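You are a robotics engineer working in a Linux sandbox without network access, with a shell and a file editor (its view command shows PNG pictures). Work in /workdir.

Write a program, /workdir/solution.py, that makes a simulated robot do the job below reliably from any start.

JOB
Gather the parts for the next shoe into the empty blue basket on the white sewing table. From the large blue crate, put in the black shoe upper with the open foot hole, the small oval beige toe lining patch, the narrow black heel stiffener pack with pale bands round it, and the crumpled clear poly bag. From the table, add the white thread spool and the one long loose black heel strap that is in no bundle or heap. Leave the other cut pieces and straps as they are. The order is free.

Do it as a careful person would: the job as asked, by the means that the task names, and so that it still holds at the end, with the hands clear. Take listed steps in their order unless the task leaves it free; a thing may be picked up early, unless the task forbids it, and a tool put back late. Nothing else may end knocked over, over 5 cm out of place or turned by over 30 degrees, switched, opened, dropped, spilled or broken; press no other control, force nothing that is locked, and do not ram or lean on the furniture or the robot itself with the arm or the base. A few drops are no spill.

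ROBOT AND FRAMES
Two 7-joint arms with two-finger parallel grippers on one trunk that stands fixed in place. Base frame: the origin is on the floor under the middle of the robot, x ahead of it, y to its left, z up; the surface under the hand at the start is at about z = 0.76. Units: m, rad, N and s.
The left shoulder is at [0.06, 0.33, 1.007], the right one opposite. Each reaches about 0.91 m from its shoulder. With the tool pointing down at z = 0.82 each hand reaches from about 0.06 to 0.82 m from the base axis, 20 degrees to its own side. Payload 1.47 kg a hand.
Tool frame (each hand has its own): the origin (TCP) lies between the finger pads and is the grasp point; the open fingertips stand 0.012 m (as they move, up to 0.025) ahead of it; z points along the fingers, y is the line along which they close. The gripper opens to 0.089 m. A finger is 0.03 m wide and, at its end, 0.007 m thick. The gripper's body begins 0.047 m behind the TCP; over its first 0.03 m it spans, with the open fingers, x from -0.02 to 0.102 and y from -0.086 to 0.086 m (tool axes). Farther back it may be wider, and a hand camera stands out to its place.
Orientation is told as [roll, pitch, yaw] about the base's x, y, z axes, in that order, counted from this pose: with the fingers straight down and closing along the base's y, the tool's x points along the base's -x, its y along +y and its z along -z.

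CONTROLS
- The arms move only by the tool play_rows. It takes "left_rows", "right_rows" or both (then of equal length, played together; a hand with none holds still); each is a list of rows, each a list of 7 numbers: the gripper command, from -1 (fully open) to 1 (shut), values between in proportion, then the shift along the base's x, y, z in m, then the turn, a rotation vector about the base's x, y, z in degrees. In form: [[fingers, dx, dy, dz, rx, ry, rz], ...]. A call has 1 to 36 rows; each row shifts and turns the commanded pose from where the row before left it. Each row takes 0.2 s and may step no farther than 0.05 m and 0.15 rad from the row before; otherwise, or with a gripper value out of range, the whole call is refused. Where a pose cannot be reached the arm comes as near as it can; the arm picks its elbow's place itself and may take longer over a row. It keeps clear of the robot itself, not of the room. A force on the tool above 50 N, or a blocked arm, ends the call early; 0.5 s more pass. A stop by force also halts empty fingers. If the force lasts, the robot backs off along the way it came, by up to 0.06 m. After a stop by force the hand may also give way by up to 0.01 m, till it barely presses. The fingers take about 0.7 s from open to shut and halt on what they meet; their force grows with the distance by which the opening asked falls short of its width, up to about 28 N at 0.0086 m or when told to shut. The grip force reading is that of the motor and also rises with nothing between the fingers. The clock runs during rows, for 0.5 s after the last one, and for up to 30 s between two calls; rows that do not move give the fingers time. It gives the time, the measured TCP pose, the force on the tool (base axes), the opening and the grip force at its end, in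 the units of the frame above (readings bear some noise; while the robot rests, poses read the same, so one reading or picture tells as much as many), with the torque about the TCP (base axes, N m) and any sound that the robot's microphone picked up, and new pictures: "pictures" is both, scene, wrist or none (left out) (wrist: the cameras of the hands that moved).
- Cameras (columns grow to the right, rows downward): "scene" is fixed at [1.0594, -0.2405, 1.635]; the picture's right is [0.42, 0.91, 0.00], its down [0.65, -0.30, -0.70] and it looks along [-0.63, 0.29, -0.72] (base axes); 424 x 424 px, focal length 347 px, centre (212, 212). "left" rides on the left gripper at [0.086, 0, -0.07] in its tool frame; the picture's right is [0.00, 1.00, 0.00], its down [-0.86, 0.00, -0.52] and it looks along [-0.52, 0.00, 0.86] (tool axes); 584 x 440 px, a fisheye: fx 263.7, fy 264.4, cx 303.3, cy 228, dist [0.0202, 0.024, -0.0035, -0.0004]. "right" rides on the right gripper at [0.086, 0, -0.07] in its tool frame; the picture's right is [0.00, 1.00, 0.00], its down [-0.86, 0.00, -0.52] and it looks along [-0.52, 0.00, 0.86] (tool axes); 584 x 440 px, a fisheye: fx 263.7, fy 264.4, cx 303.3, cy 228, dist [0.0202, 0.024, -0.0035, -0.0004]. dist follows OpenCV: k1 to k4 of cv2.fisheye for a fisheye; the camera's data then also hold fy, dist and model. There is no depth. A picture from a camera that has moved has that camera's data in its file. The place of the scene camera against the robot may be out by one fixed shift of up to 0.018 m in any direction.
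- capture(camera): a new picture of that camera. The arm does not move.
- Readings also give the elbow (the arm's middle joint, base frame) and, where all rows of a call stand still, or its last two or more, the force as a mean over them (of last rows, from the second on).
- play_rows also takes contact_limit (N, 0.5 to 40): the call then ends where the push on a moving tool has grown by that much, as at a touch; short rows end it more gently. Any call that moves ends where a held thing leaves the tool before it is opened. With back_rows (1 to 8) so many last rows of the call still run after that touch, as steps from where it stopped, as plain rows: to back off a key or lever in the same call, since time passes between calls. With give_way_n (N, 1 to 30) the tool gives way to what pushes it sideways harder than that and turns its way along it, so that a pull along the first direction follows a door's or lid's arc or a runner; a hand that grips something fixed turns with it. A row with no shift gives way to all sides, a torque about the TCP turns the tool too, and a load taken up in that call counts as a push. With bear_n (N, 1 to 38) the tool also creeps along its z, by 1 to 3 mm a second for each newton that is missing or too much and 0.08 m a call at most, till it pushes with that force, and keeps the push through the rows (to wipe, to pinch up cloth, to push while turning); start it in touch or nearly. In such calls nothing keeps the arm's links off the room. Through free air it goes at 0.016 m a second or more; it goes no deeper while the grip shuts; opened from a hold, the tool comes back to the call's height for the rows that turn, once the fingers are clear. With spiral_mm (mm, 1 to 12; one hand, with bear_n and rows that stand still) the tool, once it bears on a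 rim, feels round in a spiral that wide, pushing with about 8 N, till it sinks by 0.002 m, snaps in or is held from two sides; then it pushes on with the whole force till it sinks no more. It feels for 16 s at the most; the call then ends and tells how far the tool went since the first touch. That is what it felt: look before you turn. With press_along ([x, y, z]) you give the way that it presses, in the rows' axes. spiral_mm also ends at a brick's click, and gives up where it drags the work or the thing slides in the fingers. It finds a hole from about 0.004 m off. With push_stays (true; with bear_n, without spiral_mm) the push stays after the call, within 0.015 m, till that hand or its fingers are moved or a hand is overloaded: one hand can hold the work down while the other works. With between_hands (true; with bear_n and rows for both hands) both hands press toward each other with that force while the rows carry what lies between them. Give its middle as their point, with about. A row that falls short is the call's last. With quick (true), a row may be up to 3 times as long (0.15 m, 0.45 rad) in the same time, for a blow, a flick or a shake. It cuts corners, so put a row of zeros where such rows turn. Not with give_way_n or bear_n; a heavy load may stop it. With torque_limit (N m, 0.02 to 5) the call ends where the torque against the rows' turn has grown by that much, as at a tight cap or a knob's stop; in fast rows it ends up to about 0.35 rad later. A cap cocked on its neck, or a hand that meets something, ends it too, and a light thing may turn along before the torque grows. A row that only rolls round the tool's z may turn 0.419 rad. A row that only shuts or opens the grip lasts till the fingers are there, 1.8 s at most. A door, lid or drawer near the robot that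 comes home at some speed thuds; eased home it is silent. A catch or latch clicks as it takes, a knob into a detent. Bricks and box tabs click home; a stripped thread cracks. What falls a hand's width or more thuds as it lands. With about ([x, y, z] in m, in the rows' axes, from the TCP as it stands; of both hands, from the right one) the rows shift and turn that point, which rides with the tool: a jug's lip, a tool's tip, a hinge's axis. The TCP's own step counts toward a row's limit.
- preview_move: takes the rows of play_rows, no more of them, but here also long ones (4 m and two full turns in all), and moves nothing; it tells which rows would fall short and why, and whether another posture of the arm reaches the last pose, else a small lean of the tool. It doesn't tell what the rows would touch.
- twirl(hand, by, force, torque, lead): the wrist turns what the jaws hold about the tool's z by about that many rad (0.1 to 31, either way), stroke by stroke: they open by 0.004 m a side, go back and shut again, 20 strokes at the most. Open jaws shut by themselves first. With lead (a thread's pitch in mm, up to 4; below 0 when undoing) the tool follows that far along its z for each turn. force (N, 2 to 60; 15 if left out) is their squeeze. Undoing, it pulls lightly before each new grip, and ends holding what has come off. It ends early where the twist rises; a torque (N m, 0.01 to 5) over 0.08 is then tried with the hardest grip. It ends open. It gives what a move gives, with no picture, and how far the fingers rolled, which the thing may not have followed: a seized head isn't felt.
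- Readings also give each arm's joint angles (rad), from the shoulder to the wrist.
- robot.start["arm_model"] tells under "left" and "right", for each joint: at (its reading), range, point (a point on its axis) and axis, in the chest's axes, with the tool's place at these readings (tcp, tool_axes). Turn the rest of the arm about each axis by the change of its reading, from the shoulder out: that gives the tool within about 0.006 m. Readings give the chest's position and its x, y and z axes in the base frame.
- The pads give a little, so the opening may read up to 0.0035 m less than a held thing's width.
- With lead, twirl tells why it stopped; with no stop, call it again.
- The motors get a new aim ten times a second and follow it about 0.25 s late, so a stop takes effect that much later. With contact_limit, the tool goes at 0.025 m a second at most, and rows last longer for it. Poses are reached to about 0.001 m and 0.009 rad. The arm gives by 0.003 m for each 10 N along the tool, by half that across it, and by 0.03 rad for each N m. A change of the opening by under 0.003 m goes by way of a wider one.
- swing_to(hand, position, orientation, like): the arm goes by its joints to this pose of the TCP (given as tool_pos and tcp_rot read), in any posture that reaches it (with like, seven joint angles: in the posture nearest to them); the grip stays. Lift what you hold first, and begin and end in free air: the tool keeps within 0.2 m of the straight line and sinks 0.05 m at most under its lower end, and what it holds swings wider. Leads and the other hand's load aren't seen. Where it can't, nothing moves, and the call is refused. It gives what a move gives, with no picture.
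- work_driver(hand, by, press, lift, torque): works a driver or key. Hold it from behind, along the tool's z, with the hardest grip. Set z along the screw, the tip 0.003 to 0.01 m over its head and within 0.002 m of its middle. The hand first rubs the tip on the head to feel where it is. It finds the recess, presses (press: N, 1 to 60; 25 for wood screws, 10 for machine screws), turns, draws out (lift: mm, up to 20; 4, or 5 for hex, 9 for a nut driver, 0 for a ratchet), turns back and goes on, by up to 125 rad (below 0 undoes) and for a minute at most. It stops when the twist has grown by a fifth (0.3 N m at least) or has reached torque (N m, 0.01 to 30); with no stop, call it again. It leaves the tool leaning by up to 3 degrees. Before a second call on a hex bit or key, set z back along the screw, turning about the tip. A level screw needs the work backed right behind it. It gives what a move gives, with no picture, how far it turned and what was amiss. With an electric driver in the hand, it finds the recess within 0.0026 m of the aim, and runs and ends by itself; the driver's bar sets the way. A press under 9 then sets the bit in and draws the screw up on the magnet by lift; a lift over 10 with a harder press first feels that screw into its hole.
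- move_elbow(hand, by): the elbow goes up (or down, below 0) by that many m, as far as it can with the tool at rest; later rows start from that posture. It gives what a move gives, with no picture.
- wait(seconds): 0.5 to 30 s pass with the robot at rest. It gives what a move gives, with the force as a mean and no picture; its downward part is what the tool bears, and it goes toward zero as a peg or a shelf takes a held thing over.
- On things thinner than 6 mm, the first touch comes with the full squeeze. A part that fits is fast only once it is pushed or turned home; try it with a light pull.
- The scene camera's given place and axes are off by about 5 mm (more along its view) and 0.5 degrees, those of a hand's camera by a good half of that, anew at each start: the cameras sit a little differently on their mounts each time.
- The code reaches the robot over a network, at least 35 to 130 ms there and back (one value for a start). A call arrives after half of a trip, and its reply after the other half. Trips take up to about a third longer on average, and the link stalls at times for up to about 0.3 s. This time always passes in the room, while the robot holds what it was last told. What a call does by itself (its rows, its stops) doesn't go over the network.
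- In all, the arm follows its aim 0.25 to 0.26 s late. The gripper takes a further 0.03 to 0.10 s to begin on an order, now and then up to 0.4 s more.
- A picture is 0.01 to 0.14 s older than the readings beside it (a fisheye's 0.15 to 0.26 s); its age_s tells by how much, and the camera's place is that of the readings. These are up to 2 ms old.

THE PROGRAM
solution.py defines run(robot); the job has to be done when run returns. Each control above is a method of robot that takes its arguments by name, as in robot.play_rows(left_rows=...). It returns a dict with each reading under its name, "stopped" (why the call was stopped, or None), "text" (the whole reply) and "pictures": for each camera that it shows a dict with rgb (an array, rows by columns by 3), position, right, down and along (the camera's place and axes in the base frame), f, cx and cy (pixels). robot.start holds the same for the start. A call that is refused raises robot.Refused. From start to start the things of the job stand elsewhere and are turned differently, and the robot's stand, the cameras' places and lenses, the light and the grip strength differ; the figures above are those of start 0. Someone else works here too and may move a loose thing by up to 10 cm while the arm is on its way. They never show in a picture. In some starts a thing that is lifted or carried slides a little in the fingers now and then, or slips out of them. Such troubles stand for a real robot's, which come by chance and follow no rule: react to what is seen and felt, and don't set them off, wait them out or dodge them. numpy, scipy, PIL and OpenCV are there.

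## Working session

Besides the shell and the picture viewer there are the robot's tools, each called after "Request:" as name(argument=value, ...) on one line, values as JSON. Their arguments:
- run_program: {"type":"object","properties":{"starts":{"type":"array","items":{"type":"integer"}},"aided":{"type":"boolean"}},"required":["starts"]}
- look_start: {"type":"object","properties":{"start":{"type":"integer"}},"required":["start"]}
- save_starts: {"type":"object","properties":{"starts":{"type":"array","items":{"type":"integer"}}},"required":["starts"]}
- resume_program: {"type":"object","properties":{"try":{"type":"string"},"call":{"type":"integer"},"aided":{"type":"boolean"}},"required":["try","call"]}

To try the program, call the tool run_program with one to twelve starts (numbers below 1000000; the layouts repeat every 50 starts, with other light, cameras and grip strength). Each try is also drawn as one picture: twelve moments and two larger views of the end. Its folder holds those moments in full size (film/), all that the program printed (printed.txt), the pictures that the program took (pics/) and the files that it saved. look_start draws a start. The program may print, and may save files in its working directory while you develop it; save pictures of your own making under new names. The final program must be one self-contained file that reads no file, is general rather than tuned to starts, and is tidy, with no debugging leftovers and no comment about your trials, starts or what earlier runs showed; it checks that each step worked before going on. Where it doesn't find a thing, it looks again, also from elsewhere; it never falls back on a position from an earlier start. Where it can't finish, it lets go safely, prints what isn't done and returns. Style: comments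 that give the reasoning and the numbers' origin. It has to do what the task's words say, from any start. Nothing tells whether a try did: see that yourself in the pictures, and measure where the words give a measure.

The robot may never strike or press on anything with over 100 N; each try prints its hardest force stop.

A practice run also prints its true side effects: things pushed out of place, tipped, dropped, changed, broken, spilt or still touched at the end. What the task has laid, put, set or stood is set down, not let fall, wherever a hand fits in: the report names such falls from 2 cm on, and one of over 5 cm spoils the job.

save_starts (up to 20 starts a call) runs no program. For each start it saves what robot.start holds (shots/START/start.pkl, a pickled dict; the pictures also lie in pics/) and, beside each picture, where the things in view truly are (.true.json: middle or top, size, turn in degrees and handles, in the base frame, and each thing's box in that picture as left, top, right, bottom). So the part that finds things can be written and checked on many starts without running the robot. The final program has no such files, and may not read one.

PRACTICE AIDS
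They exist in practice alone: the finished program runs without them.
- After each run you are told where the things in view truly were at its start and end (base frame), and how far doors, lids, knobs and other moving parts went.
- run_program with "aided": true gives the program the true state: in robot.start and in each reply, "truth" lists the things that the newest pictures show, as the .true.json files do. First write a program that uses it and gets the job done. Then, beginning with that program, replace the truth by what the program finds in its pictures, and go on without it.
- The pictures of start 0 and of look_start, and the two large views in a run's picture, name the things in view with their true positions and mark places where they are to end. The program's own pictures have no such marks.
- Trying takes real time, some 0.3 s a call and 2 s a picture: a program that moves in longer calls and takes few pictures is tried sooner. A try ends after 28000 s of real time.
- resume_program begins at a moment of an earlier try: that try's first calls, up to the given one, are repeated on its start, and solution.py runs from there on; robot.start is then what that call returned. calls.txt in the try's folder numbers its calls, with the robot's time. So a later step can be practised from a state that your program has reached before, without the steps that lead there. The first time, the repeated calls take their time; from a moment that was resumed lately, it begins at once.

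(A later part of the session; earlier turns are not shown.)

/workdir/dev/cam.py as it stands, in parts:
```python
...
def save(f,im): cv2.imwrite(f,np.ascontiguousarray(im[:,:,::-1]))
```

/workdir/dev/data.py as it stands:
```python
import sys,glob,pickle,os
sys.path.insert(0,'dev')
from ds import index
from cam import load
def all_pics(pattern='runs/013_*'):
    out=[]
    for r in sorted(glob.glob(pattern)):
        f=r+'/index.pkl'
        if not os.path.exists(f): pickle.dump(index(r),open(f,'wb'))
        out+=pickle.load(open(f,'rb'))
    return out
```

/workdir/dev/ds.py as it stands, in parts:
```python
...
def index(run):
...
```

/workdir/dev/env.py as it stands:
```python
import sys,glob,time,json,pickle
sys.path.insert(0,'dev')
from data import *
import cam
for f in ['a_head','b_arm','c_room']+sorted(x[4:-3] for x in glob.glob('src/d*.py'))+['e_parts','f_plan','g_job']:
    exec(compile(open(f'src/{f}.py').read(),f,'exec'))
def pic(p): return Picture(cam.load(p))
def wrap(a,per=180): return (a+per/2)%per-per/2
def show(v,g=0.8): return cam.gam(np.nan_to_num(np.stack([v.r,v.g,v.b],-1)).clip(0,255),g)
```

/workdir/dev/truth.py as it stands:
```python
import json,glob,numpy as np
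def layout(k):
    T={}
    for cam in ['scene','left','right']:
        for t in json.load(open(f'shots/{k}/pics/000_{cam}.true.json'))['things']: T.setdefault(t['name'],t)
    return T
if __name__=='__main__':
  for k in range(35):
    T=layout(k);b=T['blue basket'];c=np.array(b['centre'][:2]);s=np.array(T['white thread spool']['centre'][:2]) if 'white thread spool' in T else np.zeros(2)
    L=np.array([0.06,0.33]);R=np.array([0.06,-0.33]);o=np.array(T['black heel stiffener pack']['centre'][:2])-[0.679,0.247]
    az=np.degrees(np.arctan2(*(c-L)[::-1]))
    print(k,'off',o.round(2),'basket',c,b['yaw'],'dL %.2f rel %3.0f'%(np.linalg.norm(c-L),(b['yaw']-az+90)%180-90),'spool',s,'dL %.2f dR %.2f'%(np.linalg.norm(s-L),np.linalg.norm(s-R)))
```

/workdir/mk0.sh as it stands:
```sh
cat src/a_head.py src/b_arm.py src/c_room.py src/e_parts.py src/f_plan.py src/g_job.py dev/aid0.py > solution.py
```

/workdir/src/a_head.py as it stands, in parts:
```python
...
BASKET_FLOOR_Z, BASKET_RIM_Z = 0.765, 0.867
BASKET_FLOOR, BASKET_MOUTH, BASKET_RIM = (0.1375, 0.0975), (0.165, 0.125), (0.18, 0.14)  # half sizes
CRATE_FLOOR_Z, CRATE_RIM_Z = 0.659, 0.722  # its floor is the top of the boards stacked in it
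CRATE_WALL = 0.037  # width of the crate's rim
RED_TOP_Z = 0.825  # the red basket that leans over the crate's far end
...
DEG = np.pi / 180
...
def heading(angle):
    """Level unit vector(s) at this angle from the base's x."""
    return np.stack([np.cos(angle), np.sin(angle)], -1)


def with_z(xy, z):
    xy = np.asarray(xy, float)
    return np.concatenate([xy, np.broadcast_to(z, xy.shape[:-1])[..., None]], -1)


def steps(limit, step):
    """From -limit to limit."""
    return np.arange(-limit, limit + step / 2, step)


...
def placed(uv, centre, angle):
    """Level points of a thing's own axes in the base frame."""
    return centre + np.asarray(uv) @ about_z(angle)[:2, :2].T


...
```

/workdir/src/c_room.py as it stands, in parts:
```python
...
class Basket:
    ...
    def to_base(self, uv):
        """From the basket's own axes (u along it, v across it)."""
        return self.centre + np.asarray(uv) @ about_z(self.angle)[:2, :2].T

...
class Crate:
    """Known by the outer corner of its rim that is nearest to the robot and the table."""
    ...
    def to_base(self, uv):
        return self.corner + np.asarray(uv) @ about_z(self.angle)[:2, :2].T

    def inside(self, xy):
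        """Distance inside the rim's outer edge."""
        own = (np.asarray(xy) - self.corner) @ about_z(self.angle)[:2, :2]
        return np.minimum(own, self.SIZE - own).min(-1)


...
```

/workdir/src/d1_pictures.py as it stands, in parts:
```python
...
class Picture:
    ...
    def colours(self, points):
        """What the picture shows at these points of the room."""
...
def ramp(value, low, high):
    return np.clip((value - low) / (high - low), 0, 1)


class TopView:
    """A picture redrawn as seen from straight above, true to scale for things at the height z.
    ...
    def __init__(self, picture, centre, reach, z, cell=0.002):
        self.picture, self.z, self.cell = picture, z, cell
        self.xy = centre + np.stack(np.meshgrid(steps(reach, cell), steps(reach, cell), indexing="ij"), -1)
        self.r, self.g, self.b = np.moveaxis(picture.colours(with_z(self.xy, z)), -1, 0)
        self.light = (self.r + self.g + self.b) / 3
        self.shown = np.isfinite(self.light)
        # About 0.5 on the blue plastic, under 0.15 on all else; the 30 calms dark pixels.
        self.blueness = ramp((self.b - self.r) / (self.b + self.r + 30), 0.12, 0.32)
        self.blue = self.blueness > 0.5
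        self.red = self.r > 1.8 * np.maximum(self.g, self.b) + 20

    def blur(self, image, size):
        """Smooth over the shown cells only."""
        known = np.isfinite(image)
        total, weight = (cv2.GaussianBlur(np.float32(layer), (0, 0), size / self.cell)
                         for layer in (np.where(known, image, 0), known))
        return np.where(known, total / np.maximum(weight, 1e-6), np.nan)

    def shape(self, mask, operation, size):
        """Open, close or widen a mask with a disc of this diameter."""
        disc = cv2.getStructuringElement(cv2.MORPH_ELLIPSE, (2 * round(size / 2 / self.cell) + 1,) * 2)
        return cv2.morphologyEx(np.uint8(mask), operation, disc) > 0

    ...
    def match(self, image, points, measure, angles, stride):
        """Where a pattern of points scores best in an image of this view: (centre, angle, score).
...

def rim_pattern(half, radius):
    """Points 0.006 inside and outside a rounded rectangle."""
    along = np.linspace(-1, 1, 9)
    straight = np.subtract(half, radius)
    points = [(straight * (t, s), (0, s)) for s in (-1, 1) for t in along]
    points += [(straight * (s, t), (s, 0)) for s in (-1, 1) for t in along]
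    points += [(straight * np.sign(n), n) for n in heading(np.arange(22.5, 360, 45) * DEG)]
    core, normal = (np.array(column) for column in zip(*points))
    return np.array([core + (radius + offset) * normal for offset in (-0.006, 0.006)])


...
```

```bash
cd /workdir && cat > dev/tb2.py <<'EOF'
exec(open('dev/env.py').read())
A=[a for a in all_pics() if 'start53' not in a[0]]
ims=[];S=[]
for kind in ('check','watch'):
    n=0
    for p,l,t in [a for a in A if a[1].startswith(kind)][::3]:
        if 'blue basket' not in t: continue
        P=pic(p)
        if kind=='watch' and P.position[2]<1.2: continue
        b=t['blue basket'];S.append((kind,P,np.array(b['centre'][:2]),b['yaw']*DEG))
        if n%3==0 and n<12:
            uv=np.stack(np.meshgrid(steps(0.22,0.001),steps(0.22,0.001),indexing='ij'),-1)
            im=np.nan_to_num(P.colours(with_z(placed(uv,S[-1][2],S[-1][3]),0.86))).astype(np.uint8)
            for q in rim_pattern((0.18,0.14),0.04).mean(0): cv2.circle(im,(int(q[1]*1000+220),int(q[0]*1000+220)),1,(255,255,0),-1)
            ims.append(im)
        n+=1
cam.save('viz/m.png',np.vstack([np.hstack(ims[:4]),np.hstack(ims[4:8])]))
def bl(c): return ramp((c[...,2]-c[...,0])/(c[...,2]+c[...,0]+30),0.12,0.32)
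for kind in ('check','watch'):
  def f(x):
    pat=rim_pattern(x[1:3],x[3]);m=pat.mean(0);tot=0
    for k,P,c,a in S:
        if k!=kind: continue
        for w in (0.15,0.35,0.6):
            q=m+(pat-m)*w;v=bl(P.colours(with_z(placed(q,c,a),x[0])));tot+=np.nan_to_num(v[0]-v[1]).clip(0).mean()
    return -tot
  x0=np.array([0.862,0.181,0.141,0.04]);r=optimize.minimize(f,x0,method='Nelder-Mead',options=dict(initial_simplex=np.vstack([x0,x0+0.004*np.eye(4)])));print(kind,r.x.round(4),r.fun,f(x0))
EOF
python3 dev/tb2.py
```

```text
check [0.8583 0.1825 0.1447 0.0481] -12.452357292175293 -10.36583
watch [0.8578 0.1848 0.1413 0.0459] -12.302978515625 -9.447233
```

View /workdir/viz/m.png

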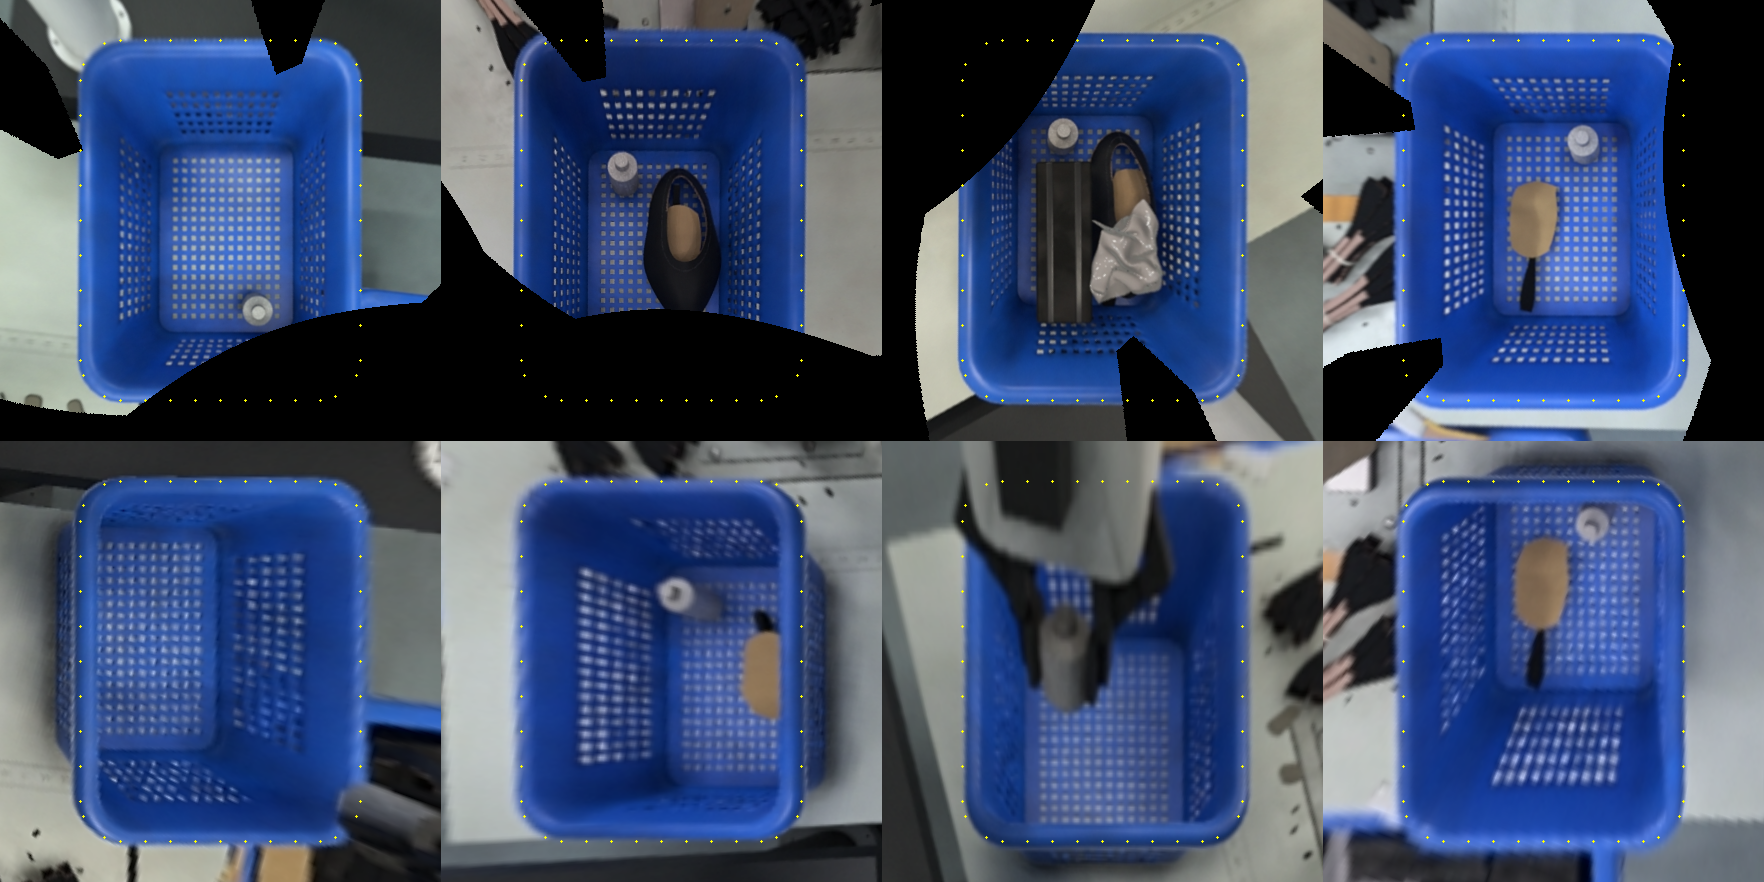

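```bash
cd /workdir && python3 - <<'EOF'
s=open('src/d1_pictures.py').read()
a=s.index('def rim_pattern')
s=s[:a]
s=s.replace('''        self.red = self.r > 1.8 * np.maximum(self.g, self.b) + 20
''','''        self.red = self.r > 1.8 * np.maximum(self.g, self.b) + 20
        self.warmth = (self.r - self.b) / (self.r + self.b + 30)  # beige 0.2, grey and black 0
''')
open('src/d1_pictures.py','w').write(s)
s=open('src/a_head.py').read()
s=s.replace("(0.18, 0.14)  # half","(0.183, 0.143)  # half")
s=s.replace("CRATE_WALL = 0.037","CRATE_SIZE = (0.78, 0.572)\nCRATE_WALL = 0.037")
open('src/a_head.py','w').write(s)
EOF
cat > src/d2_furniture.py <<'EOF'
# ---------------------------------------------------------------------- finding the furniture

def rim_pattern(half, radius):
    """Points 0.006 inside and 0.006 outside a rounded rectangle."""
    straight = np.subtract(half, radius)
    points = [(straight * (t, s), (0, s)) for s in (-1, 1) for t in np.linspace(-1, 1, 11)]
    points += [(straight * (s, t), (s, 0)) for s in (-1, 1) for t in np.linspace(-1, 1, 9)]
    points += [(straight * np.sign(n), n) for n in heading(np.arange(22.5, 360, 45) * DEG)]
    core, normal = (np.array(column) for column in zip(*points))
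    return np.array([core + (radius + offset) * normal for offset in (-0.006, 0.006)])


def find_rim(picture, pattern, z, near, reach, angles):
    """(centre, angle, score) of a blue rim. The score is about 0.75 if all of it is in view."""
    def edge(inner, outer):
        return (inner - outer).clip(0)

    def search(pattern, near, reach, angles):
        view = TopView(picture, near, reach + np.linalg.norm(pattern, axis=-1).max() + 0.01, z, 0.003)
        mesh_holes = view.shape(view.blue, cv2.MORPH_CLOSE, 0.018) & ~view.blue
        return view.match(view.blur(np.where(mesh_holes, 1, view.blueness), 0.004), pattern, edge, angles, 0.009)

    centre, angle, score = search(pattern, near, reach, angles)
    # Seen from the side, the wall under the nearer rim stands out beyond it; fit again without that.
    inner, outer = placed(pattern, centre, angle)
    slant = ((picture.position[:2] - outer) * (outer - inner) / 0.012).sum(-1) / (picture.position[2] - z)
    return *search(pattern[:, slant < 0.3], centre, 0.025, angle + steps(4, 2) * DEG)[:2], score


def find_basket(picture, near, reach, angles=np.arange(0, 180, 4) * DEG):
    # The rim is a roll 0.018 thick; its outline lies at half that height.
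    centre, angle, score = find_rim(picture, rim_pattern(BASKET_RIM, 0.047), BASKET_RIM_Z - 0.009, near, reach, angles)
    return Basket(centre, angle), score


def find_crate(picture, near):
    half = np.divide(CRATE_SIZE, 2)
    centre, angle, score = find_rim(picture, rim_pattern(half, 0.045), CRATE_RIM_Z - 0.012, near, 0.25, steps(12, 2) * DEG)
    return Crate(placed(-half, centre, angle), angle), score


def find_red(picture, crate):
    """Points under the rim of the red basket."""
    view = TopView(picture, crate.to_base(np.divide(CRATE_SIZE, 2)), 0.45, RED_TOP_Z, 0.004)
    return view.xy[view.shape(view.red, cv2.MORPH_OPEN, 0.016) & (crate.inside(view.xy) > 0)]


EOF
cat > dev/tb.py <<'EOF'
exec(open('dev/env.py').read())
from truth import layout
A=[a for a in all_pics() if 'start53' not in a[0]]
def rep(tag,E,t0):
    E=np.array(E);print(tag,len(E),'mean',E[:,:3].mean(0).round(1),'rms',np.sqrt((E[:,:3]**2).mean(0)).round(1),'max',np.abs(E[:,:3]).max(0).round(1),'score %.2f min %.2f'%(E[:,3].mean(),E[:,3].min()),'%.2fs'%((time.time()-t0)/len(E)))
for kind in ('check','watch'):
    E=[];t0=time.time()
    for p,l,t in [a for a in A if a[1].startswith(kind)]:
        if 'blue basket' not in t: continue
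        P=pic(p)
        if kind=='watch' and P.position[2]<1.2: continue
        b=t['blue basket'];B,s=find_basket(P,np.array(b['centre'][:2])+0.031,0.13)
        E.append([*(1000*(B.centre-b['centre'][:2])),wrap(B.angle/DEG-b['yaw']),s])
    rep(kind,E,t0)
for c in ('left','right','scene'):
    E=[];t0=time.time()
    for k in range(35):
        b=layout(k)['blue basket'];B,s=find_basket(pic(f'shots/{k}/pics/000_{c}.png'),np.array([0.45,-0.15]),0.35)
        E.append([*(1000*(B.centre-b['centre'][:2])),wrap(B.angle/DEG-b['yaw']),s])
    rep(c,E,t0);E=np.array(E);bad=np.abs(E[:,:2]).max(1)>25;print('  bad',np.flatnonzero(bad),E[bad,3].round(2))
E=[];t0=time.time()
for p,l,t in [a for a in all_pics() if a[1].startswith(('search toe','search shoe'))]:
    P=pic(p);C,s=find_crate(P,np.array([0.8,0.45]));off=np.array(t['black heel stiffener pack']['centre'][:2])-[0.679,0.247]
    E.append([*(1000*(C.corner-off-(0.41,0.168))),C.angle/DEG,s]);r=find_red(P,C)-off
rep('crate',E,t0);print(r[r[:,0].argmin()],r[r[:,1].argmin()])
EOF
python3 dev/tb.py
```

```text
check 45 mean [ 0.1  0.6 -0.1] rms [4.2 7.4 1. ] max [11.1 31.9  3. ] score 0.46 min 0.29 0.16s
watch 42 mean [ 1.4  4.8 -0.3] rms [ 3.1 10.   0.6] max [ 6.7 18.   1.1] score 0.57 min 0.45 0.19s
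left 35 mean [5.4 2.8 2.7] rms [15.4 32.4 39.6] max [ 43.1 129.7  89.8] score 0.42 min 0.19 0.40s
  bad [13 15 24 25 26 31 32 34] [0.28 0.24 0.31 0.2  0.29 0.28 0.33 0.19]
right 35 mean [-0.1 -2.7 -0. ] rms [2.5 3.8 0.5] max [5.7 9.9 1.2] score 0.69 min 0.50 0.33s
  bad [] []
scene 35 mean [-8.9 -6.7  5.4] rms [18.3 23.7 21.3] max [54.7 60.  89.6] score 0.51 min 0.36 0.32s
  bad [ 1  2  3  6  8 11 13 14 18 21 23 24 26 32] [0.47 0.55 0.39 0.54 0.37 0.47 0.47 0.39 0.59 0.37 0.37 0.43 0.51 0.5 ]
crate 16 mean [-10.2   4.8  -0.6] rms [11.4  8.1  0.9] max [17.6 15.6  2. ] score 0.32 min 0.25 0.42s
[0.77379833 0.34575871] [0.83779833 0.31775871]
```

```bash
cd /workdir; ls -la . src dev | head -100; wc -l src/*.py
```

```text
.:
total 76
drwxr-xr-x  9 agent agent  4096 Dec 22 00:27 .
drwxr-xr-x 22 root  root   4096 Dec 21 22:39 ..
drwxr-xr-x  2 agent agent  4096 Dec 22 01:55 dev
-rw-r--r--  1 agent agent   113 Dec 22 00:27 mk0.sh
drwxr-xr-x  2 agent agent  4096 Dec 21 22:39 pics
drwxr-xr-x 55 agent agent  4096 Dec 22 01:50 runs
drwxr-xr-x 37 agent agent  4096 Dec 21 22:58 shots
-rw-r--r--  1 agent agent 36060 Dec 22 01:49 solution.py
drwxr-xr-x  2 agent agent  4096 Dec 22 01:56 src
drwxr-xr-x  3 agent agent  4096 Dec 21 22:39 start0
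drwxr-xr-x  2 agent agent  4096 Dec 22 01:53 viz

dev:
total 96
drwxr-xr-x 2 agent agent 4096 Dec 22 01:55 .
drwxr-xr-x 9 agent agent 4096 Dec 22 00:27 ..
-rw-r--r-- 1 agent agent 3884 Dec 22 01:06 aid0.py
-rw-r--r-- 1 agent agent 3086 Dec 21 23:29 base.py
-rw-r--r-- 1 agent agent 2272 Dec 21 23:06 cam.py
-rw-r--r-- 1 agent agent  329 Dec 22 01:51 data.py
-rw-r--r-- 1 agent agent  771 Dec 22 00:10 ds.py
-rw-r--r-- 1 agent agent  437 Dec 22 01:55 env.py
-rw-r--r-- 1 agent agent 2268 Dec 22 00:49 exp1.py
-rw-r--r-- 1 agent agent 1103 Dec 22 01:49 exp2.py
-rw-r--r-- 1 agent agent 1714 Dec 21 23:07 kin.py
-rw-r--r-- 1 agent agent  755 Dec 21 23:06 mont.py
-rw-r--r-- 1 agent agent 1007 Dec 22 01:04 plan_test.py
-rw-r--r-- 1 agent agent  885 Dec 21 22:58 t1.py
-rw-r--r-- 1 agent agent  525 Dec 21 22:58 t2.py
-rw-r--r-- 1 agent agent 1432 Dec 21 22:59 t3.py
-rw-r--r-- 1 agent agent 1318 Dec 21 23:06 t4.py
-rw-r--r-- 1 agent agent  845 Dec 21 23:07 t5.py
-rw-r--r-- 1 agent agent  738 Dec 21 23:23 t6.py
-rw-r--r-- 1 agent agent 2676 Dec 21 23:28 t7.py
-rw-r--r-- 1 agent agent  781 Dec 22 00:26 t8.py
-rw-r--r-- 1 agent agent 1556 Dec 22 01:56 tb.py
-rw-r--r-- 1 agent agent 1443 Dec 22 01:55 tb2.py
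-rw-r--r-- 1 agent agent  776 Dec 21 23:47 truth.py

src:
total 64
drwxr-xr-x 2 agent agent 4096 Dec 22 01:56 .
drwxr-xr-x 9 agent agent 4096 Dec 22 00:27 ..
-rw-r--r-- 1 agent agent 2459 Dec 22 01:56 a_head.py
-rw-r--r-- 1 agent agent 8491 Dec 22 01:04 b_arm.py
-rw-r--r-- 1 agent agent 4409 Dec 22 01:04 c_room.py
-rw-r--r-- 1 agent agent 5935 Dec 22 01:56 d1_pictures.py
-rw-r--r-- 1 agent agent 2488 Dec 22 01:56 d2_furniture.py
-rw-r--r-- 1 agent agent 2921 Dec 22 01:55 e_parts.py
-rw-r--r-- 1 agent agent 4911 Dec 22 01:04 f_plan.py
-rw-r--r-- 1 agent agent 8102 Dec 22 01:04 g_job.py
   70 src/a_head.py
  179 src/b_arm.py
  107 src/c_room.py
  108 src/d1_pictures.py
   47 src/d2_furniture.py
   53 src/e_parts.py
   96 src/f_plan.py
  170 src/g_job.py
  830 total
```

```bash
cd /workdir; cat src/a_head.py src/b_arm.py src/c_room.py
```

```text
"""Gather the six parts for the next shoe into the blue basket on the sewing table.

Each part goes through the same steps: find it with a hand camera, choose an arm, a grip and
a place in the basket that leave the hand clear of the walls, look once more from just above
it, take it, set it down by touch, and check in a picture that it lies in the basket. One arm
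works at a time; the other stands aside and watches the basket, which is light and may move.

Lengths are in m, angles in rad, places in the robot's base frame. The sizes of the parts and
the furniture are measured ones; where they stand is always taken from the pictures.
"""
from dataclasses import dataclass

import cv2
import numpy as np
from scipy import ndimage, optimize
from scipy.spatial.transform import Rotation

TABLE_Z = 0.76
BASKET_FLOOR_Z, BASKET_RIM_Z = 0.765, 0.867
BASKET_FLOOR, BASKET_MOUTH, BASKET_RIM = (0.1375, 0.0975), (0.165, 0.125), (0.183, 0.143)  # half sizes
CRATE_FLOOR_Z, CRATE_RIM_Z = 0.659, 0.722  # its floor is the top of the boards stacked in it
CRATE_SIZE = (0.78, 0.572)
CRATE_WALL = 0.037  # width of the crate's rim
RED_TOP_Z = 0.825  # the red basket that leans over the crate's far end

TRAVEL_Z = 0.96  # an empty hand's fingertips pass 0.07 over the basket's rim
SWING_Z = 1.0  # a swing by the joints may sink 0.05
OPEN = 0.089
DEG = np.pi / 180
UP = np.array([0.0, 0.0, 1.0])
DOWN = np.diag([-1.0, 1.0, -1.0])  # tool axes at roll = pitch = yaw = 0


class Setback(Exception):
    """A step did not work; the part is looked for again."""


def heading(angle):
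    """Level unit vector(s) at this angle from the base's x."""
    return np.stack([np.cos(angle), np.sin(angle)], -1)


def with_z(xy, z):
    xy = np.asarray(xy, float)
    return np.concatenate([xy, np.broadcast_to(z, xy.shape[:-1])[..., None]], -1)


def steps(limit, step):
    """From -limit to limit."""
    return np.arange(-limit, limit + step / 2, step)


def rotation(vector):
    return Rotation.from_rotvec(vector).as_matrix()


def about_z(angle):
    return rotation(np.multiply.outer(angle, UP))


def placed(uv, centre, angle):
    """Level points of a thing's own axes in the base frame."""
    return centre + np.asarray(uv) @ about_z(angle)[:2, :2].T


def tool_axes(yaw, pitch=0.0):
    """Fingers down; a positive pitch swings their tips toward the side of the hand's camera."""
    return about_z(yaw) @ rotation(np.multiply.outer(pitch, [0.0, 1.0, 0.0])) @ DOWN


# ---------------------------------------------------------------------------------- the arms

def fingertip(gap):
    """How far the fingertips stand ahead of the TCP; measured by touching the table."""
    return float(np.interp(gap, [0, 0.02, 0.04, 0.06, OPEN], [0.0244, 0.0255, 0.024, 0.021, 0.0144]))


def hand_points(gap):
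    """Points on the outside of the hand, in tool axes."""
    def box(xs, ys, zs):
        return np.stack(np.meshgrid(xs, ys, zs), -1).reshape(-1, 3)

    def both(y):
        return [-y, y]

    # The fingertips are meant to touch what the part lies on, so their last 0.015 is left out.
    knuckle = np.interp(gap, [0, 0.04, OPEN], [0.052, 0.072, 0.086])
    behind = np.interp(gap, [0, 0.04, OPEN], [0.04, 0.047, 0.06])
    return np.vstack([
        box(both(0.015), both(gap / 2 + 0.008), [fingertip(gap) - 0.015]),
        box(both(0.015), both(gap / 2 + 0.022), [-0.015]),
        box(both(0.018), both(knuckle - 0.012), [0.015 - behind]),
        box(both(0.018), both(knuckle), [-behind]),
        box([-0.02, 0.033], [-0.052, 0, 0.052], [-0.047, -0.1]),  # body
        box([0.071, 0.104], both(0.017), [-0.052, -0.09]),  # camera
        box([-0.057], both(0.022), [-0.078, -0.115]),  # connector box opposite the camera
        box(both(0.04), both(0.04), [-0.15, -0.2])])  # wrist


class Arm:
    """One arm. Rows count from the commanded pose, so that is what p and axes hold."""

    # From arm_model: joint 6 lies 0.247 behind the TCP and 0.076 beside the tool's axis, and
    # at most 0.649 from the shoulder. The last 0.014 is spared: a straight elbow is slow.
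    WRIST_BACK, WRIST_ASIDE, STRETCH = 0.247, 0.076, 0.635
    # Joint 7 ends 5 degrees short of where the camera points at the arm's own shoulder.
    TWIST_MARGIN = 18 * DEG

    def __init__(self, robot, name):
        self.robot, self.name = robot, name
        self.side = 1 if name == "left" else -1
        self.shoulder = np.add(robot.start["chest position"], robot.start["arm_model"][name]["point"][0])
        self.reply = robot.start
        self.fingers = -1.0
        self.settled = False  # whether the arm is in the posture that the figures above assume
        self.take_measured_pose()

    def reading(self, what):
        return self.reply[f"{self.name}_{what}"]

    def take_measured_pose(self):
        self.p = np.array(self.reading("tool_pos"), float)
        self.axes = Rotation.from_euler("xyz", self.reading("tcp_rot")).as_matrix() @ DOWN

    def bearing(self, p):
        return np.arctan2(p[..., 1] - self.shoulder[1], p[..., 0] - self.shoulder[0])

    def twist(self, p, axes):
        """The hand's yaw counted from the stop of joint 7: 0 to 2 pi."""
        turn = axes @ DOWN
        yaw = np.arctan2(turn[..., 1, 0] - turn[..., 0, 1], turn[..., 0, 0] + turn[..., 1, 1])
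        return (yaw - self.bearing(p)) % (2 * np.pi)

    def can_twist(self, p, axes):
        return np.abs(self.twist(p, axes) - np.pi) < np.pi - self.TWIST_MARGIN

    def can_stretch(self, p, axes):
        z = axes[..., 2]
        wrist = p - self.WRIST_BACK * z - self.shoulder
        along = (wrist * z).sum(-1)
        across = np.linalg.norm(wrist - along[..., None] * z, axis=-1)
        return np.hypot(across - self.WRIST_ASIDE, along) <= self.STRETCH

    def leaned(self, p, axes):
        """The axes with the fingers swung outward just enough to reach p, and by how much."""
        hinge = with_z(heading(self.bearing(p) - np.pi / 2), 0.0)
        lean = np.zeros(p.shape[:-1])
        new = axes
        for _ in range(25):
            short = ~self.can_stretch(p, new)
            if not short.any():
                break
            lean = lean + short * 2 * DEG
            new = rotation(hinge * lean[..., None]) @ axes
        return new, lean

    def play(self, rows, **options):
        """Play rows. True if a touch that was asked for ended them; other stops are setbacks."""
        for first in range(0, len(rows), 36):
            part = np.array(rows[first:first + 36], float)
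            self.reply = self.robot.play_rows(**{f"{self.name}_rows": part.tolist()}, **options)
            stopped = self.reply["stopped"]
            short = "out of reach" in self.reply["text"]
            if stopped or short or "bear_n" in options:
                self.take_measured_pose()
            else:
                for row in part:
                    self.p = self.p + row[1:4]
                    self.axes = rotation(row[4:] * DEG) @ self.axes
            if stopped and "contact_limit" in options:
                return True
            if stopped or short:
                self.settled = self.settled and not short
                raise Setback(stopped or "a pose was out of reach")
        return False

    def rows_through(self, poses, step):
        """Rows along straight lines. The hand turns the way round that spares joint 7's stop."""
        def split(p, axes):
            twist = self.twist(p, axes)
            tilt = axes @ DOWN @ about_z(-twist - self.bearing(p))
            return np.r_[p, twist, Rotation.from_matrix(tilt).as_rotvec()]

        rows, p, axes = [], self.p, self.axes
        for goal in poses:
            start, end = split(p, axes), split(*goal)
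            change = end - start
            turn = abs(change[3] + self.bearing(end) - self.bearing(start)) + np.linalg.norm(change[4:])
            count = int(np.ceil(max(np.linalg.norm(change[:3]) / step, turn / 0.12) - 1e-3))
            for state in np.linspace(start, end, count + 1)[1:]:
                new = rotation(state[4:]) @ tool_axes(state[3] + self.bearing(state))
                turned = Rotation.from_matrix(new @ axes.T).as_rotvec()
                rows.append([self.fingers, *(state[:3] - p), *(turned / DEG)])
                p, axes = state[:3], new
        return rows

    def move(self, *poses, step=0.04):
        """Go through these (position, axes), leaning where the arm is too short for them."""
        self.play(self.rows_through([(p, self.leaned(p, axes)[0]) for p, axes in poses], step))

    def travel(self, p, axes, height=TRAVEL_Z):
        """Up to a safe height, across, and down to the pose."""
        if not self.settled:
            self.swing(with_z(p[:2], max(p[2], SWING_Z)), axes)
        self.move((with_z(self.p[:2], max(self.p[2], height)), self.axes),
                  (with_z(p[:2], max(p[2], height)), axes), (p, axes))

    def swing(self, p, axes):
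        """Go by the joints, by way of a pose near the trunk: a wide arc meets the sewing machine."""
        if self.p[2] < SWING_Z - 0.005:
            self.move((with_z(self.p[:2], SWING_Z), self.axes))
        if abs(self.bearing(p) - self.bearing(self.p)) > 30 * DEG:
            far = max(p, self.p, key=lambda q: np.linalg.norm((q - self.shoulder)[:2]))
            near = with_z(self.shoulder[:2] + 0.35 * heading(self.bearing(far)), SWING_Z + 0.08)
            if np.linalg.norm((far - self.shoulder)[:2]) > 0.45:
                self.swing_once(near, tool_axes(self.bearing(near) + np.pi))
        self.swing_once(p, axes)

    def swing_once(self, p, axes):
        """It ends in the elbow-up posture, in which the arm lies in one upright plane."""
        axes = self.leaned(p, axes)[0]
        like = [-self.side * self.bearing(p), 0.3, 0.0, 1.7, 0.0, 1.2, self.twist(p, axes) - np.pi]
        self.reply = self.robot.swing_to(
            hand=self.name, position=p.tolist(), like=[float(q) for q in like],
            orientation=Rotation.from_matrix(axes @ DOWN).as_euler("xyz").tolist())
        self.take_measured_pose()
        if self.reply["stopped"]:
            raise Setback(self.reply["stopped"])
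        self.p, self.axes, self.settled = p, axes, True

    def lower(self, z, limit):
        """Go straight down, slowly, to this height or till the hand feels limit N."""
        goal = with_z(self.p[:2], z)
        return self.play(self.rows_through([(goal, self.axes)], 0.005), contact_limit=limit)

    def set_gap(self, gap):
        """The fingers go there during the next rows."""
        self.fingers = 1 - 2 * gap / OPEN

    def grip(self, gap, rows=1, **options):
        self.set_gap(gap)
        self.play([[self.fingers, 0, 0, 0, 0, 0, 0]] * rows, **options)

    def look(self):
        """A picture at rest: a fisheye's is up to 0.26 s old and the arm follows 0.26 s late."""
        self.play([[self.fingers, 0, 0, 0, 0, 0, 0]], pictures="wrist")
        return Picture(self.reply["pictures"][self.name])


# ---------------------------------------------------------------------------------- the room

class Basket:
    def __init__(self, centre, angle):
        self.centre, self.angle = np.array(centre, float), angle

    def to_base(self, uv):
        """From the basket's own axes (u along it, v across it)."""
        return self.centre + np.asarray(uv) @ about_z(self.angle)[:2, :2].T

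    def to_own(self, xy):
        return (np.asarray(xy) - self.centre) @ about_z(self.angle)[:2, :2]

    def outside(self, xy, half, radius=0.03):
        """Distance outside a rounded rectangle of this half size; negative inside it."""
        over = np.abs(self.to_own(xy)) - half + radius
        return np.linalg.norm(np.maximum(over, 0), axis=-1) + np.minimum(over.max(-1), 0) - radius


class Crate:
    """Known by the outer corner of its rim that is nearest to the robot and the table."""
    SIZE = (0.78, 0.572)

    def __init__(self, corner, angle):
        self.corner, self.angle = np.array(corner, float), angle

    def to_base(self, uv):
        return self.corner + np.asarray(uv) @ about_z(self.angle)[:2, :2].T

    def inside(self, xy):
        """Distance inside the rim's outer edge."""
        own = (np.asarray(xy) - self.corner) @ about_z(self.angle)[:2, :2]
        return np.minimum(own, self.SIZE - own).min(-1)


class Room:
    """What stands in the hand's way, as a map of heights."""
    CELL, ORIGIN, SHAPE = 0.004, np.array([0.0, -0.8]), (280, 450)
    LEVELS = np.arange(0.665, 0.88, 0.005)

    def __init__(self, basket, crate, red):
        cells = self.ORIGIN + self.CELL * np.moveaxis(np.indices(self.SHAPE), 0, -1)
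        height = np.full(self.SHAPE, TABLE_Z)
        inside = crate.inside(cells)
        height[inside > -0.02] = CRATE_RIM_Z
        height[inside > CRATE_WALL] = CRATE_FLOOR_Z
        under_red = np.zeros(self.SHAPE, np.uint8)
        if len(red):
            cv2.fillConvexPoly(under_red, cv2.convexHull(self.cell(red)[:, ::-1].astype(np.int32)), 1)
        height[under_red > 0] = RED_TOP_Z
        flare = np.interp(basket.outside(cells, BASKET_FLOOR), [0, BASKET_MOUTH[0] - BASKET_FLOOR[0]],
                          [BASKET_FLOOR_Z, BASKET_RIM_Z])
        under_blue = basket.outside(cells, BASKET_RIM) < 0
        height = np.where(under_blue, flare, height)
        self.free = np.array([self.distances(height > z + 1e-6) for z in self.LEVELS])
        self.open_sky = self.distances(under_blue | (under_red > 0))

    def cell(self, xy):
        return np.round((xy - self.ORIGIN) / self.CELL).astype(int).clip(0, np.array(self.SHAPE) - 1)

    def distances(self, taken):
        return cv2.distanceTransform((~taken).astype(np.uint8), cv2.DIST_L2, 5).clip(0, 100) * self.CELL

    def from_rims(self, xy):
        """Level distance to the nearest place that has a basket's rim over it."""
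        cell = self.cell(xy)
        return self.open_sky[cell[..., 0], cell[..., 1]]

    def clearance(self, points):
        """Level distance from each point to whatever reaches up to its height."""
        cell = self.cell(points[..., :2])
        level = (np.searchsorted(self.LEVELS, points[..., 2] - 0.002) - 1).clip(0)
        return self.free[level, cell[..., 0], cell[..., 1]]

    def hand_clearance(self, arm, p, axes, gap):
        """The least clearance of the hand on its way straight down to each of these poses."""
        points, least = hand_points(gap), np.inf
        for rise in (0.0, 0.04, 0.08):
            above = p + rise * UP
            turned = np.einsum("nij,kj->nki", arm.leaned(above, axes)[0], points)
            least = np.minimum(least, self.clearance(above[:, None] + turned).min(-1))
        return least


@dataclass
class Seen:
    """Where a part lies: a box standing on the height base."""
    centre: np.ndarray
    angle: float
    length: float
    width: float
    base: float
    top: float
    bed: "Seen" = None  # the other part that it lies on, if any

    def to_base(self, uv):
        return self.centre + np.asarray(uv) @ about_z(self.angle)[:2, :2].T

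    def covers(self, xy):
        own = (xy - self.centre) @ about_z(self.angle)[:2, :2]
        return (np.abs(own) <= (self.length / 2, self.width / 2)).all(-1)

    def outline(self):
        grid = np.stack(np.meshgrid(np.linspace(-0.5, 0.5, 7), [-0.5, 0, 0.5]), -1).reshape(-1, 2)
        return self.to_base(grid * (self.length, self.width))
```

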